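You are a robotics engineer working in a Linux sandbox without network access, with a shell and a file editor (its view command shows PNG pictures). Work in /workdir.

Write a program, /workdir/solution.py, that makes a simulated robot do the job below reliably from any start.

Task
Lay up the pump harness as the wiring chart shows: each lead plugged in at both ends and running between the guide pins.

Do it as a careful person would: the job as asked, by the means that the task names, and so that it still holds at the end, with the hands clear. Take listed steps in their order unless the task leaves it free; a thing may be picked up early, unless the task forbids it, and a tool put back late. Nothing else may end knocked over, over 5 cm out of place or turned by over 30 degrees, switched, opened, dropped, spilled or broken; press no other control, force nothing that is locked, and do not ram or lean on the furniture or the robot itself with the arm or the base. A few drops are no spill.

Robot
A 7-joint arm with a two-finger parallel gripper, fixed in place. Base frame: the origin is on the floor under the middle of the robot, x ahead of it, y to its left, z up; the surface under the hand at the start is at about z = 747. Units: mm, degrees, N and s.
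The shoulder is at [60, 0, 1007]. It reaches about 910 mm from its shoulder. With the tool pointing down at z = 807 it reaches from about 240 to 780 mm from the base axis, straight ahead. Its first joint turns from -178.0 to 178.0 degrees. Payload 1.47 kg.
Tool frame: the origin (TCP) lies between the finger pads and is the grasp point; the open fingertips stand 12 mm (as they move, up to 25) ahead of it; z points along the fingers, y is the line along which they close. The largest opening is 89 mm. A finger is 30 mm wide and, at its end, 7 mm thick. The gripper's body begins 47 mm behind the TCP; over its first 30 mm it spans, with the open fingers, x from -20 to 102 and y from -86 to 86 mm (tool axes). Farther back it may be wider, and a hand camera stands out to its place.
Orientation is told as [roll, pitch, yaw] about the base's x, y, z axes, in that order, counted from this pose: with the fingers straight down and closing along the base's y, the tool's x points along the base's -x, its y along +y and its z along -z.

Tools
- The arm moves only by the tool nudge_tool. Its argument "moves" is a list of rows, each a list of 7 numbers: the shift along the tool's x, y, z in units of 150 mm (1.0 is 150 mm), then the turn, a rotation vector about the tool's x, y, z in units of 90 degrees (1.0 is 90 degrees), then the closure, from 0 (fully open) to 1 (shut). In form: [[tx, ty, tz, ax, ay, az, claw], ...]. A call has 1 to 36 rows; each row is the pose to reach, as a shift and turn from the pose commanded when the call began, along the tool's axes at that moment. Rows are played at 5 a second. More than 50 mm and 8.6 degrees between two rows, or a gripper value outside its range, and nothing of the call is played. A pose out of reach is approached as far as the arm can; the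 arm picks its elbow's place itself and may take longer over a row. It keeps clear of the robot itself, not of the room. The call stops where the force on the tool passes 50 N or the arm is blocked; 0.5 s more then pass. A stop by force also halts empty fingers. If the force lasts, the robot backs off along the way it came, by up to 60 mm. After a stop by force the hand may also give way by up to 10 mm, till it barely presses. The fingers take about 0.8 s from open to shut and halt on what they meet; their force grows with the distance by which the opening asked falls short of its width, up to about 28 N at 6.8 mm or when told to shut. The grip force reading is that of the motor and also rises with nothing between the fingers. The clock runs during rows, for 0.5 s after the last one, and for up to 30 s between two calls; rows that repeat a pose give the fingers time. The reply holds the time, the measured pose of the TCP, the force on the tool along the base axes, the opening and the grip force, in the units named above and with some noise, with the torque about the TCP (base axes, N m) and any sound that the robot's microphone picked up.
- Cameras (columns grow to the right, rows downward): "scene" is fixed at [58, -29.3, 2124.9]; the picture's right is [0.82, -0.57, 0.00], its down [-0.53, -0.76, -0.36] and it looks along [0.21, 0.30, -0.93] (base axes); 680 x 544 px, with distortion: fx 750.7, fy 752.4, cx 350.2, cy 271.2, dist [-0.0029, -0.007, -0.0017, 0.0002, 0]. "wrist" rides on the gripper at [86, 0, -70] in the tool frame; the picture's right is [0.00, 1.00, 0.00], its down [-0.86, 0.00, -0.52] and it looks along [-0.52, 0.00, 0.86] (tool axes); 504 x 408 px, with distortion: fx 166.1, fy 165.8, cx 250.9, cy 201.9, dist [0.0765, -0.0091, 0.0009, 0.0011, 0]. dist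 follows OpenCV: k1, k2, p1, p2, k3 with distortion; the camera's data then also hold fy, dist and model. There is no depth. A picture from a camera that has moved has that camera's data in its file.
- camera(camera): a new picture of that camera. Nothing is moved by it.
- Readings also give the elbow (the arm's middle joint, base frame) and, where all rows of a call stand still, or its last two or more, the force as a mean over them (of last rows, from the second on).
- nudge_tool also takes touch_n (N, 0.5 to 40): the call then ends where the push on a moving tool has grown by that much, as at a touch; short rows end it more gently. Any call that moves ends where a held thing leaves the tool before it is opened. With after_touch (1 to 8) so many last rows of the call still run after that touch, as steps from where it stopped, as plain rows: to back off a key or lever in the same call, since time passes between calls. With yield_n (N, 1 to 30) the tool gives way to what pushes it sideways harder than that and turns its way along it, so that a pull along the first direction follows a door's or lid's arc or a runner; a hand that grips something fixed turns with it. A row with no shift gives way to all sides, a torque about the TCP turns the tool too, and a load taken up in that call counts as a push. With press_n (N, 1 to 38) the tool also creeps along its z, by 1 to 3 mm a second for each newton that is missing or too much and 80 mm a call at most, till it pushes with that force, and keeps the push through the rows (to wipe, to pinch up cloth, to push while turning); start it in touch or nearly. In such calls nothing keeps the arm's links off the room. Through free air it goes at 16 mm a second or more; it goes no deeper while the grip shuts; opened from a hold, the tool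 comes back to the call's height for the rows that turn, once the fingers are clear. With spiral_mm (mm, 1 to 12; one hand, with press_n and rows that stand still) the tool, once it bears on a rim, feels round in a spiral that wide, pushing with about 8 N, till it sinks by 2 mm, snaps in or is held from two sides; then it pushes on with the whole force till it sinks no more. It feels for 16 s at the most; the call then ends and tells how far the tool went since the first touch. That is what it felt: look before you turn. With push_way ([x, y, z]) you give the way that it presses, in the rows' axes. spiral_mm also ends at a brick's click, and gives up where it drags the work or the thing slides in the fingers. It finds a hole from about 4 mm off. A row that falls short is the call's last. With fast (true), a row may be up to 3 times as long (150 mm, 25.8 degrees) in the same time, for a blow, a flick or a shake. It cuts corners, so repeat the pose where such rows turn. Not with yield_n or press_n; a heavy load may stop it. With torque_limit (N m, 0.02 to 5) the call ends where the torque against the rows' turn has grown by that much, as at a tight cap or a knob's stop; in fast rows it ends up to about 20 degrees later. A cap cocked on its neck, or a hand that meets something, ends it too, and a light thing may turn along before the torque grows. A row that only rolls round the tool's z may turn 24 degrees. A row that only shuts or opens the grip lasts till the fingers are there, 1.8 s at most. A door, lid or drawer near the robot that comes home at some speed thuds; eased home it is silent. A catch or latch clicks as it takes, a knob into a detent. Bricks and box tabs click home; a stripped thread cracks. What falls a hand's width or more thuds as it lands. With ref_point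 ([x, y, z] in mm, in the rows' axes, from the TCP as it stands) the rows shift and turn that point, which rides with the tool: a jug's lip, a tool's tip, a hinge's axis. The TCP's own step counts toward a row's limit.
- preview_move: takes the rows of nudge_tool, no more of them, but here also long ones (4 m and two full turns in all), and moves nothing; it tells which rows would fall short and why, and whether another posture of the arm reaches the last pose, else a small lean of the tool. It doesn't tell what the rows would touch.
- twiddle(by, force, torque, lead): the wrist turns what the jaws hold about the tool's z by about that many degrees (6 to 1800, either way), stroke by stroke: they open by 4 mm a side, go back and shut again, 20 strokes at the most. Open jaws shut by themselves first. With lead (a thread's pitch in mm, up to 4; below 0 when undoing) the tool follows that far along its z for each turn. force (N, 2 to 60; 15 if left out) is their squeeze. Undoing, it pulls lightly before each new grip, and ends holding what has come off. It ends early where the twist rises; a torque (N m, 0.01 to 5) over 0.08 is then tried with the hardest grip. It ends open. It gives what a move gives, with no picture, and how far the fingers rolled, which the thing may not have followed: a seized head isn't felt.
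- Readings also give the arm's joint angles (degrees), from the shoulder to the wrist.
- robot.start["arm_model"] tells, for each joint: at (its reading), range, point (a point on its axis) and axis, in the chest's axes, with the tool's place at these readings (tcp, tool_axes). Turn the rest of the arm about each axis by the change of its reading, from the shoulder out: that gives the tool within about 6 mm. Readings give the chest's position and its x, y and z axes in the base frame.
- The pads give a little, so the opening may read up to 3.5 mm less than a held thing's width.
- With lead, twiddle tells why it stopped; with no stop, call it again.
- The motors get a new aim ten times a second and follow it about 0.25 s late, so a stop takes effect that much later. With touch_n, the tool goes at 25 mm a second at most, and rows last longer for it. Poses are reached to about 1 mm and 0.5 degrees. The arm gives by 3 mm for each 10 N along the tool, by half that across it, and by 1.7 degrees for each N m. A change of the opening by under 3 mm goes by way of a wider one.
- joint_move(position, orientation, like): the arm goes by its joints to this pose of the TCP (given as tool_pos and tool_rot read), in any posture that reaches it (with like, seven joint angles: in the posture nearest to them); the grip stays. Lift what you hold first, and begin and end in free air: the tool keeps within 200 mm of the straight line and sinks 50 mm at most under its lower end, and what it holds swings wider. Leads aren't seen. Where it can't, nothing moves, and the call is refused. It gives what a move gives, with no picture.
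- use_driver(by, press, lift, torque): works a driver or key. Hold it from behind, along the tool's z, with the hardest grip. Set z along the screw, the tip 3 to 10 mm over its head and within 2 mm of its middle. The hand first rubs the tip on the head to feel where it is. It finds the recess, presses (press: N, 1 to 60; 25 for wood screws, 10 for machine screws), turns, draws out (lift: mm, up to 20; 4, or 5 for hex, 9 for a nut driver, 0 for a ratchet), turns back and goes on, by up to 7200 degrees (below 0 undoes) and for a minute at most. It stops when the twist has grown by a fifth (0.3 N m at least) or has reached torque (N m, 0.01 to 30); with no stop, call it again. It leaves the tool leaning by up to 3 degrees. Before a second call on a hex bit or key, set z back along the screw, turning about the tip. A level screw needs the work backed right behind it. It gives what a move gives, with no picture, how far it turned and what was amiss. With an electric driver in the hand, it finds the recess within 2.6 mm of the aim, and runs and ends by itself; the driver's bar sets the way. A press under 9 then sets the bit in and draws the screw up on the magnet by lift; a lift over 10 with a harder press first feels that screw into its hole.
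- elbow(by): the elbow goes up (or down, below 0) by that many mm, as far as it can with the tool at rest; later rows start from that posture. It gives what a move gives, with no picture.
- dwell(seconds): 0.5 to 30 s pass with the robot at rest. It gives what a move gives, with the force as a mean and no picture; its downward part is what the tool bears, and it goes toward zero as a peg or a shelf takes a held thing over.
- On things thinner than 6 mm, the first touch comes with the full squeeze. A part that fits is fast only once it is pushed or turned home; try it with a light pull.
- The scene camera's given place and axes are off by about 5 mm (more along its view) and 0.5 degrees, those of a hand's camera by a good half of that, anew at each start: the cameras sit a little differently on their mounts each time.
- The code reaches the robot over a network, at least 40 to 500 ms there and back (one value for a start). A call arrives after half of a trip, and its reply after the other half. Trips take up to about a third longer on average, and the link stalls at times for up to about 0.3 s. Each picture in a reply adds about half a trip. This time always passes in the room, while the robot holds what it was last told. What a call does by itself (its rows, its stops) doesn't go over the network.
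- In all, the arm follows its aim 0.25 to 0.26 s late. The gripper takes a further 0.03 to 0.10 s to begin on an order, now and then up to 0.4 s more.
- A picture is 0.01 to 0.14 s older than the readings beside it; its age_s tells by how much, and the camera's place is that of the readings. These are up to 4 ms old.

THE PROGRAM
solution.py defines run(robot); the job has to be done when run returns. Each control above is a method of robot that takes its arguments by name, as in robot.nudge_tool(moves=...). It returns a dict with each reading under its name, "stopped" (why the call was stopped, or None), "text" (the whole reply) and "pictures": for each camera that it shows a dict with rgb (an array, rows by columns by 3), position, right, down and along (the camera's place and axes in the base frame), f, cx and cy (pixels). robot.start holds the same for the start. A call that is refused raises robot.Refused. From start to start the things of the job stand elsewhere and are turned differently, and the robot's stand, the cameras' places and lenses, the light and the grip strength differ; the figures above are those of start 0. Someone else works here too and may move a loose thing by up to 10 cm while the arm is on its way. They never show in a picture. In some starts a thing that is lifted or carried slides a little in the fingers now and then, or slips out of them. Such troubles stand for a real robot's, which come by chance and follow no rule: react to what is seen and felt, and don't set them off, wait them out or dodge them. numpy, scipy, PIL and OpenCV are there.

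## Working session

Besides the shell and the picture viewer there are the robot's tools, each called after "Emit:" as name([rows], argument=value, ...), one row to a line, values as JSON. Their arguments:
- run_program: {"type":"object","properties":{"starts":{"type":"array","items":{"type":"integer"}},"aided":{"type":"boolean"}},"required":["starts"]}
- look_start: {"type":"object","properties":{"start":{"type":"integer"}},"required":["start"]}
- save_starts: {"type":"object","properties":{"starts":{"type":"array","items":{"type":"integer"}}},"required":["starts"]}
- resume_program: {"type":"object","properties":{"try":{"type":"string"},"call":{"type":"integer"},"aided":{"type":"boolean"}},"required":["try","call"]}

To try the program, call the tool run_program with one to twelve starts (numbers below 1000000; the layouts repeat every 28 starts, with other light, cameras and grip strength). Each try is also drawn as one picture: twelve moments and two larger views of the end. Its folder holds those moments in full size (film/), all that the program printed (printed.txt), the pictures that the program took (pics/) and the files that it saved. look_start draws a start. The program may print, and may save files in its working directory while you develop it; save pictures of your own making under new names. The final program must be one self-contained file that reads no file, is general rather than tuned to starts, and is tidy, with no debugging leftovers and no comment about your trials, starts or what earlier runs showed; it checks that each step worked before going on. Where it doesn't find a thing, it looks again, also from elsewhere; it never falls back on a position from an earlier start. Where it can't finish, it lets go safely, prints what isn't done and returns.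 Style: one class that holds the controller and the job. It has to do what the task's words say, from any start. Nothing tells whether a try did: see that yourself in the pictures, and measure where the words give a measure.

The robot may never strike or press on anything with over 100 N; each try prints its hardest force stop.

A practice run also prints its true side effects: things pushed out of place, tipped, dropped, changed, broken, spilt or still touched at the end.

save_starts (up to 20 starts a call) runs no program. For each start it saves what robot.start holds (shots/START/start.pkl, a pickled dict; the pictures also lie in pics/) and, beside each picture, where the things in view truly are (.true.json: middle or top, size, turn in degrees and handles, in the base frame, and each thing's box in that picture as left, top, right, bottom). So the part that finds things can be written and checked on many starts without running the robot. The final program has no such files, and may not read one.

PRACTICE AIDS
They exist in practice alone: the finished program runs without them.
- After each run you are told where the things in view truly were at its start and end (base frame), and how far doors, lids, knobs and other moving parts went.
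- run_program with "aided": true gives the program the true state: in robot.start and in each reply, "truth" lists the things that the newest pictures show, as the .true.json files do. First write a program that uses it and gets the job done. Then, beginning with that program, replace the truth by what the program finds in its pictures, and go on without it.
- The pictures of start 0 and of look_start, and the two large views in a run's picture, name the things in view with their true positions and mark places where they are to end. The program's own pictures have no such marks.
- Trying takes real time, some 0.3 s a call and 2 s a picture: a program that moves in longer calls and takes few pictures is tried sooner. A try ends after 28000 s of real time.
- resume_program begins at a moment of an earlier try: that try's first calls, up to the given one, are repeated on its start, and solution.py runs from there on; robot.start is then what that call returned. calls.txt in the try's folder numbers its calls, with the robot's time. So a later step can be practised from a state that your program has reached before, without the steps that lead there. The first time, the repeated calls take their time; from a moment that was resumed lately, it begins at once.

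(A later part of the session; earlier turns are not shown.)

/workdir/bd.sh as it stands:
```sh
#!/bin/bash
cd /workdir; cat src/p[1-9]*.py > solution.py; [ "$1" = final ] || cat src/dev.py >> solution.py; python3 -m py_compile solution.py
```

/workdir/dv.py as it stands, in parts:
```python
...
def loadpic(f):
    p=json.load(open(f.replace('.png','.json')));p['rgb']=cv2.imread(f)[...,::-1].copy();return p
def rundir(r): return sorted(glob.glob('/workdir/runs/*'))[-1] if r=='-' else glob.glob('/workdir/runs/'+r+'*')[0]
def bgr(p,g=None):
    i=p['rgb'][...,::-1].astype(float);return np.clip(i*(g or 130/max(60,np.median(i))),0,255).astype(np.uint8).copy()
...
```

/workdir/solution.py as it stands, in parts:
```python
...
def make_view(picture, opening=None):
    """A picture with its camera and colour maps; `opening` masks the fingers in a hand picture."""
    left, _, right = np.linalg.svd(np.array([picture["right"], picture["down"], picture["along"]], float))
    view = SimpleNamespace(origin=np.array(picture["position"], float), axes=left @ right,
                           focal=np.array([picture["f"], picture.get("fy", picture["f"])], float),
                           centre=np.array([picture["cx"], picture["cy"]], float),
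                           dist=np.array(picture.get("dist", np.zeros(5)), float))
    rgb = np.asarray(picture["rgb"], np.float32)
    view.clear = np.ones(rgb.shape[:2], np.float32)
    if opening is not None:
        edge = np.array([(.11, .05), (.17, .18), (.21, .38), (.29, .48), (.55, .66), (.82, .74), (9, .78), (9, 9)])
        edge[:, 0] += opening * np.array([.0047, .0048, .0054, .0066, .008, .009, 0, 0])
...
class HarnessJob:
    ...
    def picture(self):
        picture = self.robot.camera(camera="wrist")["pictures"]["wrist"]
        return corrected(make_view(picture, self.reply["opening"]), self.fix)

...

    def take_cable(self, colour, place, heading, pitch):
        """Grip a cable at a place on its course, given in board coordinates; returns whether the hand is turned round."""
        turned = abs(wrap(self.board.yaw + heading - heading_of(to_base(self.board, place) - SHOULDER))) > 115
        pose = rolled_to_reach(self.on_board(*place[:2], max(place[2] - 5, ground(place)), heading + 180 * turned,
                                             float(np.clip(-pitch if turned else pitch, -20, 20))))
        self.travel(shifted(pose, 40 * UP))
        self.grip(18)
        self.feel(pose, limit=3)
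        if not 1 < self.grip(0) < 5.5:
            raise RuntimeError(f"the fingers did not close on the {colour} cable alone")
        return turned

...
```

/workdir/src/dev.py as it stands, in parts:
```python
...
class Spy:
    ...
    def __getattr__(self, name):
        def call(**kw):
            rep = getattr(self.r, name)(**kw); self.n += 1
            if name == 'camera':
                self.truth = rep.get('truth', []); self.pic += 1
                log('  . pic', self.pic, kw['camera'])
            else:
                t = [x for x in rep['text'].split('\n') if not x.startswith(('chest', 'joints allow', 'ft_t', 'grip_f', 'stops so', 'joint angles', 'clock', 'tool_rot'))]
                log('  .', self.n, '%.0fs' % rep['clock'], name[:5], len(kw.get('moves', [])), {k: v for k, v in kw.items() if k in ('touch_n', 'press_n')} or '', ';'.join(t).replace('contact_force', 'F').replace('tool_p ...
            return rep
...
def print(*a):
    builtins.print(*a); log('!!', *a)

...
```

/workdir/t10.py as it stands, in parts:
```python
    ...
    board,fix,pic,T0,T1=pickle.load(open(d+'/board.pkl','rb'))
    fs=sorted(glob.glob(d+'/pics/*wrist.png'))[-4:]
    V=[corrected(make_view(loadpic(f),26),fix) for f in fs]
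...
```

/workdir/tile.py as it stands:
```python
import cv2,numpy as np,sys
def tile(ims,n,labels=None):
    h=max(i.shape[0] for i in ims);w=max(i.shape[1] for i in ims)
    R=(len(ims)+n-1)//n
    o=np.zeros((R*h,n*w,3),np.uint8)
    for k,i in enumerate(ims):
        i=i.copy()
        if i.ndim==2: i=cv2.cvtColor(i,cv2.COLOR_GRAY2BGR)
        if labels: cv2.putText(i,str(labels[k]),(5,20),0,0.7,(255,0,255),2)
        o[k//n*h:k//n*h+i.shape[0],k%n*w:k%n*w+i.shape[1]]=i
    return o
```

Emit:
run_program(starts=[4,9,1,18,16,20], aided=true)

```text
start 4: the program crashed; ended at 2 s after 1 calls; force stops 0; side effects: none; picture: runs/018_start4/film.png
truly, at the start (base frame, mm): red harness lead middle [444.0, 287.0, 743.0]; red harness plug middle [311.0, 285.0, 746.0], turned -80.0 degrees; red harness plug middle [318.0, 241.0, 746.0], turned -80.0 degrees; blue harness lead middle [506.0, -259.0, 743.0]; blue harness plug middle [369.0, -265.0, 746.0], turned -67.0 degrees; blue harness plug middle [387.0, -305.0, 746.0], turned -67.0 degrees; yellow harness lead middle [585.0, -416.0, 743.0]; yellow harness plug middle [459.0, -371.0, 746.0], turned -100.0 degrees; yellow harness plug middle [452.0, -415.0, 746.0], turned -100.0 degrees; green harness lead middle [555.0, 395.0, 743.0]; green harness plug middle [424.0, 369.0, 746.0], turned -69.0 degrees; green harness plug middle [439.0, 328.0, 746.0], turned -69.0 degrees; black harness lead middle [436.0, 175.0, 743.0]; black harness plug middle [302.0, 182.0, 746.0], turned -83.0 degrees; black harness plug middle [307.0, 138.0, 746.0], turned -83.0 degrees
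truly, at the end (base frame, mm): red harness lead middle [444.0, 287.0, 743.0]; red harness plug middle [311.0, 285.0, 746.0], turned -80.0 degrees; red harness plug middle [318.0, 241.0, 746.0], turned -80.0 degrees; blue harness lead middle [506.0, -259.0, 743.0]; blue harness plug middle [369.0, -265.0, 746.0], turned -67.0 degrees; blue harness plug middle [387.0, -305.0, 746.0], turned -67.0 degrees; yellow harness lead middle [585.0, -416.0, 743.0]; yellow harness plug middle [459.0, -371.0, 746.0], turned -100.0 degrees; yellow harness plug middle [452.0, -415.0, 746.0], turned -100.0 degrees; green harness lead middle [555.0, 395.0, 743.0]; green harness plug middle [424.0, 369.0, 746.0], turned -69.0 degrees; green harness plug middle [439.0, 328.0, 746.0], turned -69.0 degrees; black harness lead middle [436.0, 175.0, 743.0]; black harness plug middle [302.0, 182.0, 746.0], turned -83.0 degrees; black harness plug middle [307.0, 138.0, 746.0], turned -83.0 degrees
Traceback (most recent call last):
  File "solution.py", line 1035, in run
    try: j.run()
         ~~~~~^^
  File "solution.py", line 967, in run
    self.find_board()
    ~~~~~~~~~~~~~~~^^
  File "solution.py", line 680, in find_board
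    self.grip(JAWS)
    ~~~~~~~~~^^^^^^
  File "solution.py", line 634, in grip
    self.play([(self.tcp, self.axes)] * 2)
    ~~~~~~~~~^^^^^^^^^^^^^^^^^^^^^^^^^^^^^
  File "solution.py", line 576, in play
    reply = self.robot.nudge_tool(moves=rows, **options)
  File "solution.py", line 1006, in call
    log('  .', self.n, '%.0fs' % rep['clock'], name[:5], len(kw.get('moves', [])), {k: v for k, v in kw.items() if k in ('touch_n', 'press_n')} or '', ';'.join(t).replace('contact_force', 'F').replace('tool_pos', 'P').replace('opening', 'op'), np.round(rep['joint angles']).astype(int).tolist())
    ~~~^^^^^^^^^^^^^^^^^^^^^^^^^^^^^^^^^^^^^^^^^^^^^^^^^^^^^^^^^^^^^^^^^^^^^^^^^^^^^^^^^^^^^^^^^^^^^^^^^^^^^^^^^^^^^^^^^^^^^^^^^^^^^^^^^^^^^^^^^^^^^^^^^^^^^^^^^^^^^^^^^^^^^^^^^^^^^^^^^^^^^^^^^^^^^^^^^^^^^^^^^^^^^^^^^^^^^^^^^^^^^^^^^^^^^^^^^^^^^^^^^^^^^^^^^^^^^^^^^^^^^^^^^^^^^^^^^^^^^^^^^^^^^^^^
  File "solution.py", line 991, in log
    print(*a, file=LOG)
    ~~~~~^^^^^^^^^^^^^^
TypeError: print() got an unexpected keyword argument 'file'

During handling of the above exception, another exception occurred:

Traceback (most recent call last):
  File "solution.py", line 1037, in run
    log(traceback.format_exc()); print('CRASH', repr(e))
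    ~~~^^^^^^^^^^^^^^^^^^^^^^^^
  File "solution.py", line 991, in log
    print(*a, file=LOG)
    ~~~~~^^^^^^^^^^^^^^
TypeError: print() got an unexpected keyword argument 'file'

start 9: the program crashed; ended at 2 s after 1 calls; force stops 0; side effects: none; picture: runs/018_start9/film.png
truly, at the start (base frame, mm): red harness lead middle [565.0, 405.0, 743.0]; red harness plug middle [447.0, 457.0, 746.0], turned -95.0 degrees; red harness plug middle [427.0, 410.0, 746.0], turned -105.0 degrees; blue harness lead middle [430.0, -220.0, 743.0]; blue harness plug middle [305.0, -173.0, 746.0], turned -101.0 degrees; blue harness plug middle [297.0, -216.0, 746.0], turned -101.0 degrees; yellow harness lead middle [554.0, -395.0, 743.0]; yellow harness plug middle [431.0, -342.0, 746.0], turned -104.0 degrees; yellow harness plug middle [421.0, -384.0, 746.0], turned -104.0 degrees; green harness lead middle [526.0, 473.0, 743.0]; green harness plug middle [385.0, 494.0, 746.0], turned -98.0 degrees; green harness plug middle [407.0, 435.0, 746.0], turned -86.0 degrees; black harness lead middle [488.0, 270.0, 743.0]; black harness plug middle [360.0, 309.0, 746.0], turned -97.0 degrees; black harness plug middle [355.0, 265.0, 746.0], turned -97.0 degrees; wiring chart middle [779.0, 28.0, 873.0], turned -95.0 degrees
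truly, at the end (base frame, mm): red harness lead middle [565.0, 405.0, 743.0]; red harness plug middle [447.0, 457.0, 746.0], turned -95.0 degrees; red harness plug middle [427.0, 410.0, 746.0], turned -105.0 degrees; blue harness lead middle [430.0, -220.0, 743.0]; blue harness plug middle [305.0, -173.0, 746.0], turned -101.0 degrees; blue harness plug middle [297.0, -216.0, 746.0], turned -101.0 degrees; yellow harness lead middle [554.0, -395.0, 743.0]; yellow harness plug middle [431.0, -342.0, 746.0], turned -104.0 degrees; yellow harness plug middle [421.0, -384.0, 746.0], turned -104.0 degrees; green harness lead middle [526.0, 473.0, 743.0]; green harness plug middle [385.0, 494.0, 746.0], turned -98.0 degrees; green harness plug middle [407.0, 435.0, 746.0], turned -86.0 degrees; black harness lead middle [488.0, 270.0, 743.0]; black harness plug middle [360.0, 309.0, 746.0], turned -97.0 degrees; black harness plug middle [355.0, 265.0, 746.0], turned -97.0 degrees; wiring chart middle [779.0, 28.0, 873.0], turned -95.0 degrees
Traceback (most recent call last):
  File "solution.py", line 1035, in run
    try: j.run()
         ~~~~~^^
  File "solution.py", line 967, in run
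    self.find_board()
    ~~~~~~~~~~~~~~~^^
  File "solution.py", line 680, in find_board
    self.grip(JAWS)
    ~~~~~~~~~^^^^^^
  File "solution.py", line 634, in grip
    self.play([(self.tcp, self.axes)] * 2)
    ~~~~~~~~~^^^^^^^^^^^^^^^^^^^^^^^^^^^^^
  File "solution.py", line 576, in play
    reply = self.robot.nudge_tool(moves=rows, **options)
  File "solution.py", line 1006, in call
    log('  .', self.n, '%.0fs' % rep['clock'], name[:5], len(kw.get('moves', [])), {k: v for k, v in kw.items() if k in ('touch_n', 'press_n')} or '', ';'.join(t).replace('contact_force', 'F').replace('tool_pos', 'P').replace('opening', 'op'), np.round(rep['joint angles']).astype(int).tolist())
    ~~~^^^^^^^^^^^^^^^^^^^^^^^^^^^^^^^^^^^^^^^^^^^^^^^^^^^^^^^^^^^^^^^^^^^^^^^^^^^^^^^^^^^^^^^^^^^^^^^^^^^^^^^^^^^^^^^^^^^^^^^^^^^^^^^^^^^^^^^^^^^^^^^^^^^^^^^^^^^^^^^^^^^^^^^^^^^^^^^^^^^^^^^^^^^^^^^^^^^^^^^^^^^^^^^^^^^^^^^^^^^^^^^^^^^^^^^^^^^^^^^^^^^^^^^^^^^^^^^^^^^^^^^^^^^^^^^^^^^^^^^^^^^^^^^^
  File "solution.py", line 991, in log
    print(*a, file=LOG)
    ~~~~~^^^^^^^^^^^^^^
TypeError: print() got an unexpected keyword argument 'file'

During handling of the above exception, another exception occurred:

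Traceback (most recent call last):
  File "solution.py", line 1037, in run
    log(traceback.format_exc()); print('CRASH', repr(e))
    ~~~^^^^^^^^^^^^^^^^^^^^^^^^
  File "solution.py", line 991, in log
    print(*a, file=LOG)
    ~~~~~^^^^^^^^^^^^^^
TypeError: print() got an unexpected keyword argument 'file'

start 1: the program crashed; ended at 2 s after 1 calls; force stops 0; side effects: none; picture: runs/018_start1/film.png
truly, at the start (base frame, mm): red harness lead middle [113.0, 715.0, 744.0]; red harness plug middle [26.0, 611.0, 746.0], turned -38.0 degrees; red harness plug middle [50.0, 601.0, 746.0], turned -38.0 degrees; blue harness lead middle [447.0, 324.0, 752.0]; blue harness plug middle [329.0, 264.0, 746.0], turned -41.0 degrees; blue harness plug middle [363.0, 235.0, 746.0], turned -41.0 degrees; yellow harness lead middle [523.0, 237.0, 743.0]; yellow harness plug middle [413.0, 161.0, 746.0], turned -46.0 degrees; yellow harness plug middle [444.0, 130.0, 746.0], turned -46.0 degrees; green harness lead middle [64.0, 703.0, 744.0]; green harness plug middle [-59.0, 668.0, 746.0], turned -59.0 degrees; green harness plug middle [-48.0, 622.0, 746.0], turned -58.0 degrees; black harness lead middle [176.0, 607.0, 743.0]; black harness plug middle [89.0, 537.0, 746.0], turned -73.0 degrees; black harness plug middle [102.0, 495.0, 746.0], turned -73.0 degrees
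truly, at the end (base frame, mm): red harness lead middle [113.0, 715.0, 744.0]; red harness plug middle [26.0, 611.0, 746.0], turned -38.0 degrees; red harness plug middle [50.0, 601.0, 746.0], turned -38.0 degrees; blue harness lead middle [447.0, 324.0, 752.0]; blue harness plug middle [329.0, 264.0, 746.0], turned -41.0 degrees; blue harness plug middle [363.0, 235.0, 746.0], turned -41.0 degrees; yellow harness lead middle [523.0, 237.0, 743.0]; yellow harness plug middle [413.0, 161.0, 746.0], turned -46.0 degrees; yellow harness plug middle [444.0, 130.0, 746.0], turned -46.0 degrees; green harness lead middle [64.0, 703.0, 744.0]; green harness plug middle [-59.0, 668.0, 746.0], turned -59.0 degrees; green harness plug middle [-48.0, 622.0, 746.0], turned -58.0 degrees; black harness lead middle [176.0, 607.0, 743.0]; black harness plug middle [89.0, 537.0, 746.0], turned -73.0 degrees; black harness plug middle [102.0, 495.0, 746.0], turned -73.0 degrees
Traceback (most recent call last):
  File "solution.py", line 1035, in run
    try: j.run()
         ~~~~~^^
  File "solution.py", line 967, in run
    self.find_board()
    ~~~~~~~~~~~~~~~^^
  File "solution.py", line 680, in find_board
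    self.grip(JAWS)
    ~~~~~~~~~^^^^^^
  File "solution.py", line 634, in grip
    self.play([(self.tcp, self.axes)] * 2)
    ~~~~~~~~~^^^^^^^^^^^^^^^^^^^^^^^^^^^^^
  File "solution.py", line 576, in play
    reply = self.robot.nudge_tool(moves=rows, **options)
  File "solution.py", line 1006, in call
    log('  .', self.n, '%.0fs' % rep['clock'], name[:5], len(kw.get('moves', [])), {k: v for k, v in kw.items() if k in ('touch_n', 'press_n')} or '', ';'.join(t).replace('contact_force', 'F').replace('tool_pos', 'P').replace('opening', 'op'), np.round(rep['joint angles']).astype(int).tolist())
    ~~~^^^^^^^^^^^^^^^^^^^^^^^^^^^^^^^^^^^^^^^^^^^^^^^^^^^^^^^^^^^^^^^^^^^^^^^^^^^^^^^^^^^^^^^^^^^^^^^^^^^^^^^^^^^^^^^^^^^^^^^^^^^^^^^^^^^^^^^^^^^^^^^^^^^^^^^^^^^^^^^^^^^^^^^^^^^^^^^^^^^^^^^^^^^^^^^^^^^^^^^^^^^^^^^^^^^^^^^^^^^^^^^^^^^^^^^^^^^^^^^^^^^^^^^^^^^^^^^^^^^^^^^^^^^^^^^^^^^^^^^^^^^^^^^^
  File "solution.py", line 991, in log
    print(*a, file=LOG)
    ~~~~~^^^^^^^^^^^^^^
TypeError: print() got an unexpected keyword argument 'file'

During handling of the above exception, another exception occurred:

Traceback (most recent call last):
  File "solution.py", line 1037, in run
    log(traceback.format_exc()); print('CRASH', repr(e))
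    ~~~^^^^^^^^^^^^^^^^^^^^^^^^
  File "solution.py", line 991, in log
    print(*a, file=LOG)
    ~~~~~^^^^^^^^^^^^^^
TypeError: print() got an unexpected keyword argument 'file'

start 18: the program crashed; ended at 2 s after 1 calls; force stops 0; side effects: none; picture: runs/018_start18/film.png
truly, at the start (base frame, mm): red harness lead middle [107.0, 542.0, 744.0]; red harness plug middle [-24.0, 529.0, 746.0], turned -75.0 degrees; red harness plug middle [-12.0, 487.0, 746.0], turned -75.0 degrees; blue harness lead middle [579.0, 294.0, 743.0]; blue harness plug middle [483.0, 213.0, 746.0], turned -38.0 degrees; blue harness plug middle [517.0, 186.0, 746.0], turned -38.0 degrees; yellow harness lead middle [529.0, 223.0, 743.0]; yellow harness plug middle [467.0, 105.0, 746.0], turned -18.0 degrees; yellow harness plug middle [509.0, 91.0, 746.0], turned -18.0 degrees; green harness lead middle [135.0, 749.0, 743.0]; green harness plug middle [3.0, 731.0, 746.0], turned -73.0 degrees; green harness plug middle [16.0, 689.0, 746.0], turned -73.0 degrees; black harness lead middle [174.0, 632.0, 743.0]; black harness plug middle [73.0, 544.0, 746.0], turned -39.0 degrees; black harness plug middle [107.0, 517.0, 746.0], turned -39.0 degrees
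truly, at the end (base frame, mm): red harness lead middle [107.0, 542.0, 744.0]; red harness plug middle [-24.0, 529.0, 746.0], turned -75.0 degrees; red harness plug middle [-12.0, 487.0, 746.0], turned -75.0 degrees; blue harness lead middle [579.0, 294.0, 743.0]; blue harness plug middle [483.0, 213.0, 746.0], turned -38.0 degrees; blue harness plug middle [517.0, 186.0, 746.0], turned -38.0 degrees; yellow harness lead middle [529.0, 223.0, 743.0]; yellow harness plug middle [467.0, 105.0, 746.0], turned -18.0 degrees; yellow harness plug middle [509.0, 91.0, 746.0], turned -18.0 degrees; green harness lead middle [135.0, 749.0, 743.0]; green harness plug middle [3.0, 731.0, 746.0], turned -73.0 degrees; green harness plug middle [16.0, 689.0, 746.0], turned -73.0 degrees; black harness lead middle [174.0, 632.0, 743.0]; black harness plug middle [73.0, 544.0, 746.0], turned -39.0 degrees; black harness plug middle [107.0, 517.0, 746.0], turned -39.0 degrees
Traceback (most recent call last):
  File "solution.py", line 1035, in run
    try: j.run()
         ~~~~~^^
  File "solution.py", line 967, in run
    self.find_board()
    ~~~~~~~~~~~~~~~^^
  File "solution.py", line 680, in find_board
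    self.grip(JAWS)
    ~~~~~~~~~^^^^^^
  File "solution.py", line 634, in grip
    self.play([(self.tcp, self.axes)] * 2)
    ~~~~~~~~~^^^^^^^^^^^^^^^^^^^^^^^^^^^^^
  File "solution.py", line 576, in play
    reply = self.robot.nudge_tool(moves=rows, **options)
  File "solution.py", line 1006, in call
    log('  .', self.n, '%.0fs' % rep['clock'], name[:5], len(kw.get('moves', [])), {k: v for k, v in kw.items() if k in ('touch_n', 'press_n')} or '', ';'.join(t).replace('contact_force', 'F').replace('tool_pos', 'P').replace('opening', 'op'), np.round(rep['joint angles']).astype(int).tolist())
    ~~~^^^^^^^^^^^^^^^^^^^^^^^^^^^^^^^^^^^^^^^^^^^^^^^^^^^^^^^^^^^^^^^^^^^^^^^^^^^^^^^^^^^^^^^^^^^^^^^^^^^^^^^^^^^^^^^^^^^^^^^^^^^^^^^^^^^^^^^^^^^^^^^^^^^^^^^^^^^^^^^^^^^^^^^^^^^^^^^^^^^^^^^^^^^^^^^^^^^^^^^^^^^^^^^^^^^^^^^^^^^^^^^^^^^^^^^^^^^^^^^^^^^^^^^^^^^^^^^^^^^^^^^^^^^^^^^^^^^^^^^^^^^^^^^^
  File "solution.py", line 991, in log
    print(*a, file=LOG)
    ~~~~~^^^^^^^^^^^^^^
TypeError: print() got an unexpected keyword argument 'file'

During handling of the above exception, another exception occurred:

Traceback (most recent call last):
  File "solution.py", line 1037, in run
    log(traceback.format_exc()); print('CRASH', repr(e))
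    ~~~^^^^^^^^^^^^^^^^^^^^^^^^
  File "solution.py", line 991, in log
    print(*a, file=LOG)
    ~~~~~^^^^^^^^^^^^^^
TypeError: print() got an unexpected keyword argument 'file'

start 16: the program crashed; ended at 2 s after 1 calls; force stops 0; side effects: none; picture: runs/018_start16/film.png
truly, at the start (base frame, mm): red harness lead middle [361.0, 401.0, 743.0]; red harness plug middle [242.0, 342.0, 746.0], turned -55.0 degrees; red harness plug middle [266.0, 306.0, 746.0], turned -55.0 degrees; blue harness lead middle [520.0, -227.0, 743.0]; blue harness plug middle [386.0, -245.0, 746.0], turned -66.0 degrees; blue harness plug middle [404.0, -286.0, 746.0], turned -66.0 degrees; yellow harness lead middle [523.0, -373.0, 743.0]; yellow harness plug middle [389.0, -366.0, 746.0], turned -83.0 degrees; yellow harness plug middle [394.0, -410.0, 746.0], turned -83.0 degrees; green harness lead middle [471.0, 426.0, 744.0]; green harness plug middle [348.0, 475.0, 747.0], turned -102.0 degrees; green harness plug middle [343.0, 453.0, 746.0], turned -111.0 degrees; black harness lead middle [360.0, 67.0, 762.0]; black harness plug middle [257.0, 140.0, 746.0], turned -116.0 degrees; black harness plug middle [238.0, 101.0, 746.0], turned -116.0 degrees; wiring chart middle [726.0, 106.0, 873.0], turned -101.0 degrees
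truly, at the end (base frame, mm): red harness lead middle [361.0, 401.0, 743.0]; red harness plug middle [242.0, 342.0, 746.0], turned -55.0 degrees; red harness plug middle [266.0, 306.0, 746.0], turned -55.0 degrees; blue harness lead middle [520.0, -227.0, 743.0]; blue harness plug middle [386.0, -245.0, 746.0], turned -66.0 degrees; blue harness plug middle [404.0, -286.0, 746.0], turned -66.0 degrees; yellow harness lead middle [523.0, -373.0, 743.0]; yellow harness plug middle [389.0, -366.0, 746.0], turned -83.0 degrees; yellow harness plug middle [394.0, -410.0, 746.0], turned -83.0 degrees; green harness lead middle [471.0, 426.0, 744.0]; green harness plug middle [348.0, 475.0, 747.0], turned -102.0 degrees; green harness plug middle [343.0, 453.0, 746.0], turned -111.0 degrees; black harness lead middle [360.0, 67.0, 762.0]; black harness plug middle [257.0, 140.0, 746.0], turned -116.0 degrees; black harness plug middle [238.0, 101.0, 746.0], turned -116.0 degrees; wiring chart middle [726.0, 106.0, 873.0], turned -101.0 degrees
Traceback (most recent call last):
  File "solution.py", line 1035, in run
    try: j.run()
         ~~~~~^^
  File "solution.py", line 967, in run
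    self.find_board()
    ~~~~~~~~~~~~~~~^^
  File "solution.py", line 680, in find_board
    self.grip(JAWS)
    ~~~~~~~~~^^^^^^
  File "solution.py", line 634, in grip
    self.play([(self.tcp, self.axes)] * 2)
    ~~~~~~~~~^^^^^^^^^^^^^^^^^^^^^^^^^^^^^
  File "solution.py", line 576, in play
    reply = self.robot.nudge_tool(moves=rows, **options)
  File "solution.py", line 1006, in call
    log('  .', self.n, '%.0fs' % rep['clock'], name[:5], len(kw.get('moves', [])), {k: v for k, v in kw.items() if k in ('touch_n', 'press_n')} or '', ';'.join(t).replace('contact_force', 'F').replace('tool_pos', 'P').replace('opening', 'op'), np.round(rep['joint angles']).astype(int).tolist())
    ~~~^^^^^^^^^^^^^^^^^^^^^^^^^^^^^^^^^^^^^^^^^^^^^^^^^^^^^^^^^^^^^^^^^^^^^^^^^^^^^^^^^^^^^^^^^^^^^^^^^^^^^^^^^^^^^^^^^^^^^^^^^^^^^^^^^^^^^^^^^^^^^^^^^^^^^^^^^^^^^^^^^^^^^^^^^^^^^^^^^^^^^^^^^^^^^^^^^^^^^^^^^^^^^^^^^^^^^^^^^^^^^^^^^^^^^^^^^^^^^^^^^^^^^^^^^^^^^^^^^^^^^^^^^^^^^^^^^^^^^^^^^^^^^^^^
  File "solution.py", line 991, in log
    print(*a, file=LOG)
    ~~~~~^^^^^^^^^^^^^^
TypeError: print() got an unexpected keyword argument 'file'

During handling of the above exception, another exception occurred:

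Traceback (most recent call last):
  File "solution.py", line 1037, in run
    log(traceback.format_exc()); print('CRASH', repr(e))
    ~~~^^^^^^^^^^^^^^^^^^^^^^^^
  File "solution.py", line 991, in log
    print(*a, file=LOG)
    ~~~~~^^^^^^^^^^^^^^
TypeError: print() got an unexpected keyword argument 'file'

start 20: the program crashed; ended at 2 s after 1 calls; force stops 0; side effects: none; picture: runs/018_start20/film.png
truly, at the start (base frame, mm): red harness lead middle [574.0, 228.0, 743.0]; red harness plug middle [440.0, 222.0, 746.0], turned -78.0 degrees; red harness plug middle [449.0, 179.0, 746.0], turned -78.0 degrees; blue harness lead middle [449.0, -342.0, 743.0]; blue harness plug middle [317.0, -323.0, 746.0], turned -88.0 degrees; blue harness plug middle [318.0, -367.0, 746.0], turned -88.0 degrees; yellow harness lead middle [521.0, -522.0, 743.0]; yellow harness plug middle [399.0, -470.0, 746.0], turned -104.0 degrees; yellow harness plug middle [388.0, -513.0, 746.0], turned -104.0 degrees; green harness lead middle [559.0, 403.0, 743.0]; green harness plug middle [439.0, 344.0, 746.0], turned -54.0 degrees; green harness plug middle [465.0, 308.0, 746.0], turned -54.0 degrees; black harness lead middle [392.0, 103.0, 743.0]; black harness plug middle [296.0, 46.0, 746.0], turned -79.0 degrees; black harness plug middle [305.0, 3.0, 746.0], turned -79.0 degrees
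truly, at the end (base frame, mm): red harness lead middle [574.0, 228.0, 743.0]; red harness plug middle [440.0, 222.0, 746.0], turned -78.0 degrees; red harness plug middle [449.0, 179.0, 746.0], turned -78.0 degrees; blue harness lead middle [449.0, -342.0, 743.0]; blue harness plug middle [317.0, -323.0, 746.0], turned -88.0 degrees; blue harness plug middle [318.0, -367.0, 746.0], turned -88.0 degrees; yellow harness lead middle [521.0, -522.0, 743.0]; yellow harness plug middle [399.0, -470.0, 746.0], turned -104.0 degrees; yellow harness plug middle [388.0, -513.0, 746.0], turned -104.0 degrees; green harness lead middle [559.0, 403.0, 743.0]; green harness plug middle [439.0, 344.0, 746.0], turned -54.0 degrees; green harness plug middle [465.0, 308.0, 746.0], turned -54.0 degrees; black harness lead middle [392.0, 103.0, 743.0]; black harness plug middle [296.0, 46.0, 746.0], turned -79.0 degrees; black harness plug middle [305.0, 3.0, 746.0], turned -79.0 degrees
Traceback (most recent call last):
  File "solution.py", line 1035, in run
    try: j.run()
         ~~~~~^^
  File "solution.py", line 967, in run
    self.find_board()
    ~~~~~~~~~~~~~~~^^
  File "solution.py", line 680, in find_board
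    self.grip(JAWS)
    ~~~~~~~~~^^^^^^
  File "solution.py", line 634, in grip
    self.play([(self.tcp, self.axes)] * 2)
    ~~~~~~~~~^^^^^^^^^^^^^^^^^^^^^^^^^^^^^
  File "solution.py", line 576, in play
    reply = self.robot.nudge_tool(moves=rows, **options)
  File "solution.py", line 1006, in call
    log('  .', self.n, '%.0fs' % rep['clock'], name[:5], len(kw.get('moves', [])), {k: v for k, v in kw.items() if k in ('touch_n', 'press_n')} or '', ';'.join(t).replace('contact_force', 'F').replace('tool_pos', 'P').replace('opening', 'op'), np.round(rep['joint angles']).astype(int).tolist())
    ~~~^^^^^^^^^^^^^^^^^^^^^^^^^^^^^^^^^^^^^^^^^^^^^^^^^^^^^^^^^^^^^^^^^^^^^^^^^^^^^^^^^^^^^^^^^^^^^^^^^^^^^^^^^^^^^^^^^^^^^^^^^^^^^^^^^^^^^^^^^^^^^^^^^^^^^^^^^^^^^^^^^^^^^^^^^^^^^^^^^^^^^^^^^^^^^^^^^^^^^^^^^^^^^^^^^^^^^^^^^^^^^^^^^^^^^^^^^^^^^^^^^^^^^^^^^^^^^^^^^^^^^^^^^^^^^^^^^^^^^^^^^^^^^^^^
  File "solution.py", line 991, in log
    print(*a, file=LOG)
    ~~~~~^^^^^^^^^^^^^^
TypeError: print() got an unexpected keyword argument 'file'

During handling of the above exception, another exception occurred:

Traceback (most recent call last):
  File "solution.py", line 1037, in run
    log(traceback.format_exc()); print('CRASH', repr(e))
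    ~~~^^^^^^^^^^^^^^^^^^^^^^^^
  File "solution.py", line 991, in log
    print(*a, file=LOG)
    ~~~~~^^^^^^^^^^^^^^
TypeError: print() got an unexpected keyword argument 'file'
```

```bash
cd /workdir && sed -i 's/    print(\*a, file=LOG)/    builtins.print(*a, file=LOG)/' src/dev.py && ./bd.sh && cat > mock.py <<'E'
"""Smoke test: follows the rows exactly, shows the nearest stored picture."""
import sys,glob,json,pickle,cv2,numpy as np,os,runpy,random
from scipy.spatial.transform import Rotation as R
run=glob.glob('/workdir/runs/'+sys.argv[1]+'*')[0]; flaky=len(sys.argv)>2
random.seed(int(sys.argv[2]) if flaky else 0)
def load(f):
    p=json.load(open(f.replace('.png','.json')));p['rgb']=cv2.imread(f)[...,::-1].copy();return p
P=[load(f) for f in sorted(glob.glob(run+'/pics/*wrist.png'))];S=load(run+'/pics/000_scene.png')
D=np.diag([-1.,1,-1])
class Refused(Exception):pass
class Robot:
    Refused=Refused
    def __init__(s):
        s.p=np.array([327.9,372.6,1020.7]);s.R=D.copy();s.op=88.;s.t=0;s.start=dict(s.rep(),pictures={'scene':S,'wrist':P[0]})
    def rep(s,text=''):
        return {'stopped':None,'text':text,'clock':s.t,'tool_pos':s.p.tolist(),'tool_rot':R.from_matrix(s.R@D).as_euler('xyz',degrees=True).tolist(),'opening':s.op,'contact_force':[0,0,0],'joint angles':[0,0,random.choice([0,0,60]),0,0,0,0],'elbow':[0,0,1300]}
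    def nudge_tool(s,moves,**k):
        json.dumps([moves,k]);assert 1<=len(moves)<=36
        last=np.zeros(7)
        for m in np.array(moves):
            d=np.linalg.norm(m[:3]-last[:3])*150;a=np.degrees((R.from_rotvec(last[3:6]*90,degrees=True).inv()*R.from_rotvec(m[3:6]*90,degrees=True)).magnitude())
            assert d<=50 and a<=8.6 and 0<=m[6]<=1,(d,a,m[6]);last=m
        s.p=s.p+s.R@last[:3]*150;s.R=s.R@R.from_rotvec(last[3:6]*90,degrees=True).as_matrix();s.t+=len(moves)/5+.5
        f=sys._getframe();names=[]
        while f: names.append(f.f_code.co_name);f=f.f_back
        if last[6]<1: s.op=89*(1-last[6])
        elif 'grip' in names: s.op=0. if flaky and random.random()<.3 else 3. if 'take_cable' in names else 12.
        return s.rep('snap' if 'press_n' in k and not(flaky and random.random()<.6) else '')
    def joint_move(s,position,orientation,like):
        json.dumps([position,orientation,like]);s.p=np.array(position);s.R=R.from_euler('xyz',orientation,degrees=True).as_matrix()@D;return s.rep()
    def elbow(s,by):return s.rep()
    def dwell(s,seconds):return s.rep()
    def camera(s,camera):
        c=s.p+s.R@[86,0,-70];a=s.R@[-.52,0,.86]
        r=s.rep();del r['opening']
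        return dict(r,pictures={camera:S if camera=='scene' else min(P,key=lambda p:np.linalg.norm(c-p['position'])+150*np.linalg.norm(a-p['along'])+100*np.linalg.norm(s.R[:,1]-p['right']))})
os.makedirs('/tmp/mock',exist_ok=True);os.chdir('/tmp/mock')
r=Robot();runpy.run_path('/workdir/solution.py')['run'](r);print('time',r.t)
E
time python3 mock.py 017_start14 2>&1 | tail -12 | cut -c1-200; grep -A14 Traceback /tmp/mock/log.txt | cut -c1-160
```

```text
the red cable could not be followed
the yellow cable could not be followed
the blue cable could not be followed
the green cable could not be followed
the yellow cable could not be followed
the blue cable could not be followed
the red cable could not be followed
the green cable could not be followed
the yellow cable could not be followed
the blue cable could not be followed
home 1234ABDE laid []
time 572.5999999999988
real	0m40.235s
user	0m47.138s
sys	0m2.114s
```

Emit:
run_program(starts=[4,9,1,18], aided=true)

```text
start 4: the program ran to its end; ended at 1073 s after 610 calls; force stops 0; side effects: none; picture: runs/019_start4/film.png
truly, at the start (base frame, mm): red harness lead middle [444.0, 287.0, 743.0]; red harness plug middle [311.0, 285.0, 746.0], turned -80.0 degrees; red harness plug middle [318.0, 241.0, 746.0], turned -80.0 degrees; blue harness lead middle [506.0, -259.0, 743.0]; blue harness plug middle [369.0, -265.0, 746.0], turned -67.0 degrees; blue harness plug middle [387.0, -305.0, 746.0], turned -67.0 degrees; yellow harness lead middle [585.0, -416.0, 743.0]; yellow harness plug middle [459.0, -371.0, 746.0], turned -100.0 degrees; yellow harness plug middle [452.0, -415.0, 746.0], turned -100.0 degrees; green harness lead middle [555.0, 395.0, 743.0]; green harness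 plug middle [424.0, 369.0, 746.0], turned -69.0 degrees; green harness plug middle [439.0, 328.0, 746.0], turned -69.0 degrees; black harness lead middle [436.0, 175.0, 743.0]; black harness plug middle [302.0, 182.0, 746.0], turned -83.0 degrees; black harness plug middle [307.0, 138.0, 746.0], turned -83.0 degrees
truly, at the end (base frame, mm): red harness lead middle [483.0, -43.0, 821.0]; red harness plug middle [551.0, 86.0, 785.0], turned -175.0 degrees; red harness plug middle [437.0, -184.0, 786.0], turned 174.0 degrees; blue harness lead middle [516.0, -62.0, 804.0]; blue harness plug middle [513.0, 84.0, 786.0], turned 5.0 degrees; blue harness plug middle [551.0, -185.0, 786.0], turned -5.0 degrees; yellow harness lead middle [460.0, -50.0, 801.0]; yellow harness plug middle [475.0, 86.0, 786.0], turned 141.0 degrees; yellow harness plug middle [399.0, -185.0, 785.0], turned -5.0 degrees; green harness lead middle [481.0, -55.0, 812.0]; green harness plug middle [437.0, 84.0, 786.0], turned -174.0 degrees; green harness plug middle [513.0, -186.0, 786.0], turned 129.0 degrees; black harness lead middle [473.0, -59.0, 790.0]; black harness plug middle [400.0, 84.0, 787.0], turned -172.0 degrees; black harness plug middle [475.0, -185.0, 786.0], turned 130.0 degrees
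the yellow cable could not be followed
the yellow cable could not be followed
the blue cable could not be followed
the yellow cable could not be followed
the yellow cable could not be followed
the yellow cable could not be followed
home 12345ABCDE laid ['black', 'green', 'red']

start 9: the program ran to its end; ended at 1357 s after 647 calls; force stops 0; side effects: none; picture: runs/019_start9/film.png
truly, at the start (base frame, mm): red harness lead middle [565.0, 405.0, 743.0]; red harness plug middle [447.0, 457.0, 746.0], turned -95.0 degrees; red harness plug middle [427.0, 410.0, 746.0], turned -105.0 degrees; blue harness lead middle [430.0, -220.0, 743.0]; blue harness plug middle [305.0, -173.0, 746.0], turned -101.0 degrees; blue harness plug middle [297.0, -216.0, 746.0], turned -101.0 degrees; yellow harness lead middle [554.0, -395.0, 743.0]; yellow harness plug middle [431.0, -342.0, 746.0], turned -104.0 degrees; yellow harness plug middle [421.0, -384.0, 746.0], turned -104.0 degrees; green harness lead middle [526.0, 473.0, 743.0]; green harness plug middle [385.0, 494.0, 746.0], turned -98.0 degrees; green harness plug middle [407.0, 435.0, 746.0], turned -86.0 degrees; black harness lead middle [488.0, 270.0, 743.0]; black harness plug middle [360.0, 309.0, 746.0], turned -97.0 degrees; black harness plug middle [355.0, 265.0, 746.0], turned -97.0 degrees; wiring chart middle [779.0, 28.0, 873.0], turned -95.0 degrees
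truly, at the end (base frame, mm): red harness lead middle [493.0, 53.0, 832.0]; red harness plug middle [551.0, 186.0, 785.0], turned -175.0 degrees; red harness plug middle [437.0, -85.0, 785.0], turned 175.0 degrees; blue harness lead middle [492.0, 56.0, 793.0]; blue harness plug middle [513.0, 185.0, 785.0], turned 5.0 degrees; blue harness plug middle [551.0, -84.0, 786.0], turned -5.0 degrees; yellow harness lead middle [454.0, 42.0, 801.0]; yellow harness plug middle [475.0, 184.0, 786.0], turned -41.0 degrees; yellow harness plug middle [399.0, -85.0, 785.0], turned -5.0 degrees; green harness lead middle [476.0, 58.0, 801.0]; green harness plug middle [437.0, 185.0, 785.0], turned -175.0 degrees; green harness plug middle [512.0, -84.0, 786.0], turned 132.0 degrees; black harness lead middle [456.0, 46.0, 815.0]; black harness plug middle [399.0, 185.0, 785.0], turned -175.0 degrees; black harness plug middle [475.0, -85.0, 785.0], turned 40.0 degrees
the blue cable could not be followed
green: the fingers met something beside the green plug
the blue cable could not be followed
the black cable could not be followed
the black cable could not be followed
the blue cable could not be followed
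the blue cable could not be followed
the black cable could not be followed
the blue cable could not be followed
home 12345ABCDE laid ['green', 'yellow']

start 1: the program ran to its end; ended at 1748 s after 912 calls; force stops 0; side effects: none; picture: runs/019_start1/film.png
truly, at the start (base frame, mm): red harness lead middle [113.0, 715.0, 744.0]; red harness plug middle [26.0, 611.0, 746.0], turned -38.0 degrees; red harness plug middle [50.0, 601.0, 746.0], turned -38.0 degrees; blue harness lead middle [447.0, 324.0, 752.0]; blue harness plug middle [329.0, 264.0, 746.0], turned -41.0 degrees; blue harness plug middle [363.0, 235.0, 746.0], turned -41.0 degrees; yellow harness lead middle [523.0, 237.0, 743.0]; yellow harness plug middle [413.0, 161.0, 746.0], turned -46.0 degrees; yellow harness plug middle [444.0, 130.0, 746.0], turned -46.0 degrees; green harness lead middle [64.0, 703.0, 744.0]; green harness plug middle [-59.0, 668.0, 746.0], turned -59.0 degrees; green harness plug middle [-48.0, 622.0, 746.0], turned -58.0 degrees; black harness lead middle [176.0, 607.0, 743.0]; black harness plug middle [89.0, 537.0, 746.0], turned -73.0 degrees; black harness plug middle [102.0, 495.0, 746.0], turned -73.0 degrees
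truly, at the end (base frame, mm): red harness lead middle [42.0, 629.0, 760.0]; red harness plug middle [148.0, 565.0, 751.0], turned 73.0 degrees; red harness plug middle [-51.0, 644.0, 746.0], turned -40.0 degrees; blue harness lead middle [396.0, 560.0, 815.0]; blue harness plug middle [267.0, 600.0, 785.0], turned -113.0 degrees; blue harness plug middle [485.0, 435.0, 785.0], turned 40.0 degrees; yellow harness lead middle [315.0, 460.0, 812.0]; yellow harness plug middle [241.0, 573.0, 785.0], turned 70.0 degrees; yellow harness plug middle [377.0, 328.0, 785.0], turned 39.0 degrees; green harness lead middle [143.0, 693.0, 757.0]; green harness plug middle [50.0, 715.0, 746.0], turned 16.0 degrees; green harness plug middle [33.0, 621.0, 746.0], turned 125.0 degrees; black harness lead middle [103.0, 600.0, 748.0]; black harness plug middle [4.0, 570.0, 746.0], turned -132.0 degrees; black harness plug middle [117.0, 582.0, 746.0], turned 55.0 degrees
black: the plug did not snap into socket 5
black: the plug did not snap into socket 5
black: the plug did not snap into socket 5
black: the plug did not snap into socket 5
black: the arm was stopped (out of reach)
black: the plug did not snap into socket 5
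black: the plug did not snap into socket 5
black: the arm was stopped (out of reach)
the arm was stopped (out of reach)
the arm was stopped (out of reach)
the arm was stopped (out of reach)
green: the plug slipped from the fingers
green: the fingers met something beside the green plug
green: the arm was stopped (out of reach)
green: the arm was stopped (out of reach)
green: the arm was stopped (out of reach)
green: the arm was stopped (out of reach)
the arm was stopped (out of reach)
the arm was stopped (out of reach)
the arm was stopped (out of reach)
red: the fingers met something beside the red plug
red: the arm was stopped (out of reach)
red: the fingers met something beside the red plug
red: the arm was stopped (out of reach)
red: the arm was stopped (stopped in row 12: the held thing left the tool; the commanded pose is now the measured one)
red: the plug did not snap into socket 1
red: the arm was stopped (out of reach)
the arm was stopped (out of reach)
the arm was stopped (out of reach)
the arm was stopped (out of reach)
yellow: the arm was stopped (out of reach)
yellow: the arm was stopped (stopped in row 1: the held thing left the tool; the commanded pose is now the measured one)
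yellow: the plug slipped from the fingers
yellow: the arm was stopped (out of reach)
the arm was stopped (out of reach)
the arm was stopped (out of reach)
the arm was stopped (out of reach)
the arm was stopped (out of reach)
the arm was stopped (out of reach)
the arm was stopped (out of reach)
home 23AE laid ['yellow']

start 18: the program ran to its end; ended at 101 s after 47 calls; force stops 0; side effects: none; picture: runs/019_start18/film.png
truly, at the start (base frame, mm): red harness lead middle [107.0, 542.0, 744.0]; red harness plug middle [-24.0, 529.0, 746.0], turned -75.0 degrees; red harness plug middle [-12.0, 487.0, 746.0], turned -75.0 degrees; blue harness lead middle [579.0, 294.0, 743.0]; blue harness plug middle [483.0, 213.0, 746.0], turned -38.0 degrees; blue harness plug middle [517.0, 186.0, 746.0], turned -38.0 degrees; yellow harness lead middle [529.0, 223.0, 743.0]; yellow harness plug middle [467.0, 105.0, 746.0], turned -18.0 degrees; yellow harness plug middle [509.0, 91.0, 746.0], turned -18.0 degrees; green harness lead middle [135.0, 749.0, 743.0]; green harness plug middle [3.0, 731.0, 746.0], turned -73.0 degrees; green harness plug middle [16.0, 689.0, 746.0], turned -73.0 degrees; black harness lead middle [174.0, 632.0, 743.0]; black harness plug middle [73.0, 544.0, 746.0], turned -39.0 degrees; black harness plug middle [107.0, 517.0, 746.0], turned -39.0 degrees
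truly, at the end (base frame, mm): red harness lead middle [107.0, 542.0, 744.0]; red harness plug middle [-24.0, 529.0, 746.0], turned -75.0 degrees; red harness plug middle [-12.0, 487.0, 746.0], turned -75.0 degrees; blue harness lead middle [579.0, 294.0, 743.0]; blue harness plug middle [483.0, 213.0, 746.0], turned -38.0 degrees; blue harness plug middle [517.0, 186.0, 746.0], turned -38.0 degrees; yellow harness lead middle [529.0, 223.0, 743.0]; yellow harness plug middle [467.0, 105.0, 746.0], turned -18.0 degrees; yellow harness plug middle [509.0, 91.0, 746.0], turned -18.0 degrees; green harness lead middle [135.0, 749.0, 743.0]; green harness plug middle [3.0, 731.0, 746.0], turned -73.0 degrees; green harness plug middle [16.0, 689.0, 746.0], turned -73.0 degrees; black harness lead middle [174.0, 632.0, 743.0]; black harness plug middle [73.0, 544.0, 746.0], turned -39.0 degrees; black harness plug middle [107.0, 517.0, 746.0], turned -39.0 degrees
green: the arm was stopped (out of reach)
the arm was stopped (out of reach)
home  laid []
```

```bash
cd /workdir && for s in 4 9; do grep -E "^(LEAD|PATHS|GRASP|TEASE|!!)" runs/019_start$s/log.txt | cut -c1-250 | sed "s/\.0//g; s/'//g" | uniq | head -42; echo; done; python3 - <<'E'
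from dv import *
ims=[]
for s in (4,9):
    fs=sorted(glob.glob('runs/019_start%d/pics/*wrist.png'%s))[-4:]
    for f in fs[:2]: ims.append(cv2.resize(bgr(loadpic(f))[0:280,50:450],None,fx=2.2,fy=2.2,interpolation=cv2.INTER_CUBIC))
cv2.imwrite('v/a.png',tile(ims,2))
E
```

```text
LEAD black
PATHS {black: (378, [[-21, 23]], False)}
GRASP black 189 66 [-41.  35.  53.] -61 -22
PATHS {black: (372, [[-2, 21]], True)}
LEAD blue
PATHS {blue: (454, [[90, -6]], False), black: (372, [[-3, 20]], True)}
GRASP blue 227 116 [ 68.   3. -16.] 0 -2
PATHS {blue: (452, [[-6, 47]], False), black: (386, [[5, 12]], True)}
GRASP blue 226 113 [ -5. -23.  17.] -37 -33
PATHS {blue: (450, [[-3, 21]], True), black: (390, [[8, 3]], True)}
LEAD yellow
PATHS {blue: (450, [[-3, 21]], True), yellow: (390, [[-25, 24]], False), black: (394, [[8, 4]], True)}
GRASP yellow 195 115 [-36. -13.  36.] -129 30
PATHS {blue: (450, [[2, 26]], False), yellow: (392, [[-5, 17]], True), black: (400, [[8, 4]], True)}
GRASP blue 225 75 [20. 23. 54.] -127 -32
PATHS {blue: (448, [[-3, 24]], False), yellow: (398, [[-8, 6]], True), black: (400, [[9, -3]], True)}
GRASP blue 224 116 [ 10. -40.  -8.] -26 -3
PATHS {blue: (450, [[-8, 40]], False), yellow: (398, [[0, 13]], True), black: (386, [[9, 0]], True)}
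LEAD red
PATHS {red: (456, [[55, 7]], False), blue: (448, [[-8, 39]], False), yellow: (396, [[3, 6]], True), black: (398, [[7, -3]], True)}
GRASP blue 224 121 [  5. -40.  -2.] -14 4
PATHS {red: (468, [[52, -4]], False), blue: (444, [[-2, 20]], True), yellow: (396, [[-3, -0]], True), black: (386, [[6, 2]], True)}
GRASP red 234 106 [44. -2. -8.] -168 -21
PATHS {red: (460, [[52, -9]], False), blue: (448, [[-3, 18]], True), yellow: (424, [[-1, -2]], True), black: (394, [[3, -10]], True)}
GRASP red 230 108 [ 43.  -2. -12.] -170 -13
PATHS {red: (464, [[-6, 6]], True), blue: (454, [[2, 22]], True), yellow: (404, [[5, 2]], True), black: (394, [[4, -6]], True)}
LEAD green
PATHS {red: (464, [[-6, 5]], True), blue: (456, [[1, 18]], True), yellow: (408, [[5, 2]], True), green: (378, [[3, 34]], False), black: (400, [[5, -11]], True)}
GRASP green 189 73 [-17.  23.  43.] -54 -17
PATHS {red: (464, [[-4, -1]], True), blue: (454, [[6, 9]], True), yellow: None, green: (378, [[4, 14]], True), black: (398, [[6, -2]], True)}
!! the yellow cable could not be followed
PATHS {red: (460, [[-5, -1]], True), blue: None, yellow: None, green: (378, [[4, 14]], True), black: (404, [[6, 0]], True)}
!! the yellow cable could not be followed
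PATHS {red: (466, [[-4, -3]], True), blue: None, yellow: None, green: (378, [[4, 14]], True), black: (406, [[5, 1]], True)}
PATHS {red: (458, [[-4, -0]], True), blue: None, yellow: None, green: (376, [[4, 14]], True), black: (412, [[5, 2]], True)}
!! the blue cable could not be followed
PATHS {red: (460, [[-4, -0]], True), blue: None, yellow: None, green: (378, [[4, 14]], True), black: (436, [[4, 5]], True)}
!! the yellow cable could not be followed
PATHS {red: (462, [[-5, -1]], True), blue: (454, [[6, 9]], True), yellow: None, green: (376, [[4, 14]], True), black: (426, [[2, 1]], True)}
!! the yellow cable could not be followed
PATHS {red: (460, [[-4, -0]], True), blue: None, yellow: None, green: (378, [[4, 14]], True), black: (400, [[6, -1]], True)}
!! the yellow cable could not be followed

LEAD black
PATHS {black: (460, [[57, -4]], False)}
GRASP black 230 116 [ 64.  27. -16.] -84 1
PATHS {black: (462, [[7, -10]], True)}
LEAD blue
PATHS {blue: (452, [[84, 14]], False), black: (462, [[7, -10]], True)}
GRASP blue 226 112 [ 55.  12. -16.] 2 1
PATHS {blue: (448, [[4, 32]], False), black: (462, [[8, -12]], True)}
GRASP blue 224 149 [ 29. -23.  56.] -50 26
PATHS {blue: None, black: (460, [[9, -4]], True)}
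!! the blue cable could not be followed
PATHS {blue: (458, [[5, -4]], True), black: (460, [[8, -8]], True)}
LEAD yellow
PATHS {blue: None, yellow: (350, [[-24, 45]], False), black: (466, [[8, -9]], True)}
GRASP yellow 175 63 [-19.  33.  58.] -103 -12
PATHS {blue: (352, [[3, 3]], True), yellow: (362, [[-23, 18]], False), black: (468, [[5, -13]], True)}
GRASP yellow 181 96 [-34. -10.  29.] -136 31
PATHS {blue: (350, [[3, 5]], True), yellow: (366, [[-21, 18]], False), black: (462, [[6, -7]], True)}
GRASP yellow 183 97 [-35. -11.  30.] -137 29
PATHS {blue: None, yellow: (354, [[-5, 31]], False), black: (474, [[6, -16]], True)}
LEAD green
!! green: the fingers met something beside the green plug
TEASE 151 37 [-15.26545154 321.43736482 -22.55214858] -63.79166120607273 -4.183452227411354 [-60.  248.  -30.5]
PATHS {blue: None, yellow: (352, [[-4, 31]], False), green: (366, [[29, 26]], False), black: (472, [[7, -14]], True)}
!! the blue cable could not be followed
PATHS {blue: None, yellow: (356, [[-4, 32]], False), green: (368, [[29, 26]], False), black: (472, [[8, -5]], True)}
GRASP green 184 111 [ 30. -20.  36.] -89 24
PATHS {blue: None, yellow: (358, [[-7, 14]], True), green: (362, [[6, 15]], True), black: None}
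!! the black cable could not be followed
PATHS {blue: None, yellow: (358, [[-7, 14]], True), green: (360, [[6, 15]], True), black: None}
LEAD red
PATHS {red: (462, [[40, 42]], False), blue: None, yellow: (360, [[-8, 12]], True), green: (360, [[9, 17]], True), black: None}
GRASP red 231 89 [42.  4. 47.] -126 -48
PATHS {red: (460, [[31, 26]], False), blue: None, yellow: (370, [[-8, 1]], True), green: (364, [[9, 11]], True), black: None}
!! the black cable could not be followed
PATHS {red: (460, [[31, 26]], False), blue: None, yellow: (360, [[-7, 5]], True), green: (362, [[9, 11]], True), black: None}
!! the blue cable could not be followed
PATHS {red: (460, [[31, 26]], False), blue: None, yellow: (370, [[-7, 1]], True), green: (364, [[9, 11]], True), black: None}
PATHS {red: (458, [[31, 26]], False), blue: None, yellow: (370, [[-8, 1]], True), green: (362, [[9, 11]], True), black: None}
!! the blue cable could not be followed
PATHS {red: (460, [[31, 26]], False), blue: None, yellow: (366, [[-7, 5]], True), green: (364, [[9, 11]], True), black: None}
GRASP red 230 99 [35.  8. 40.] -98 -59
```

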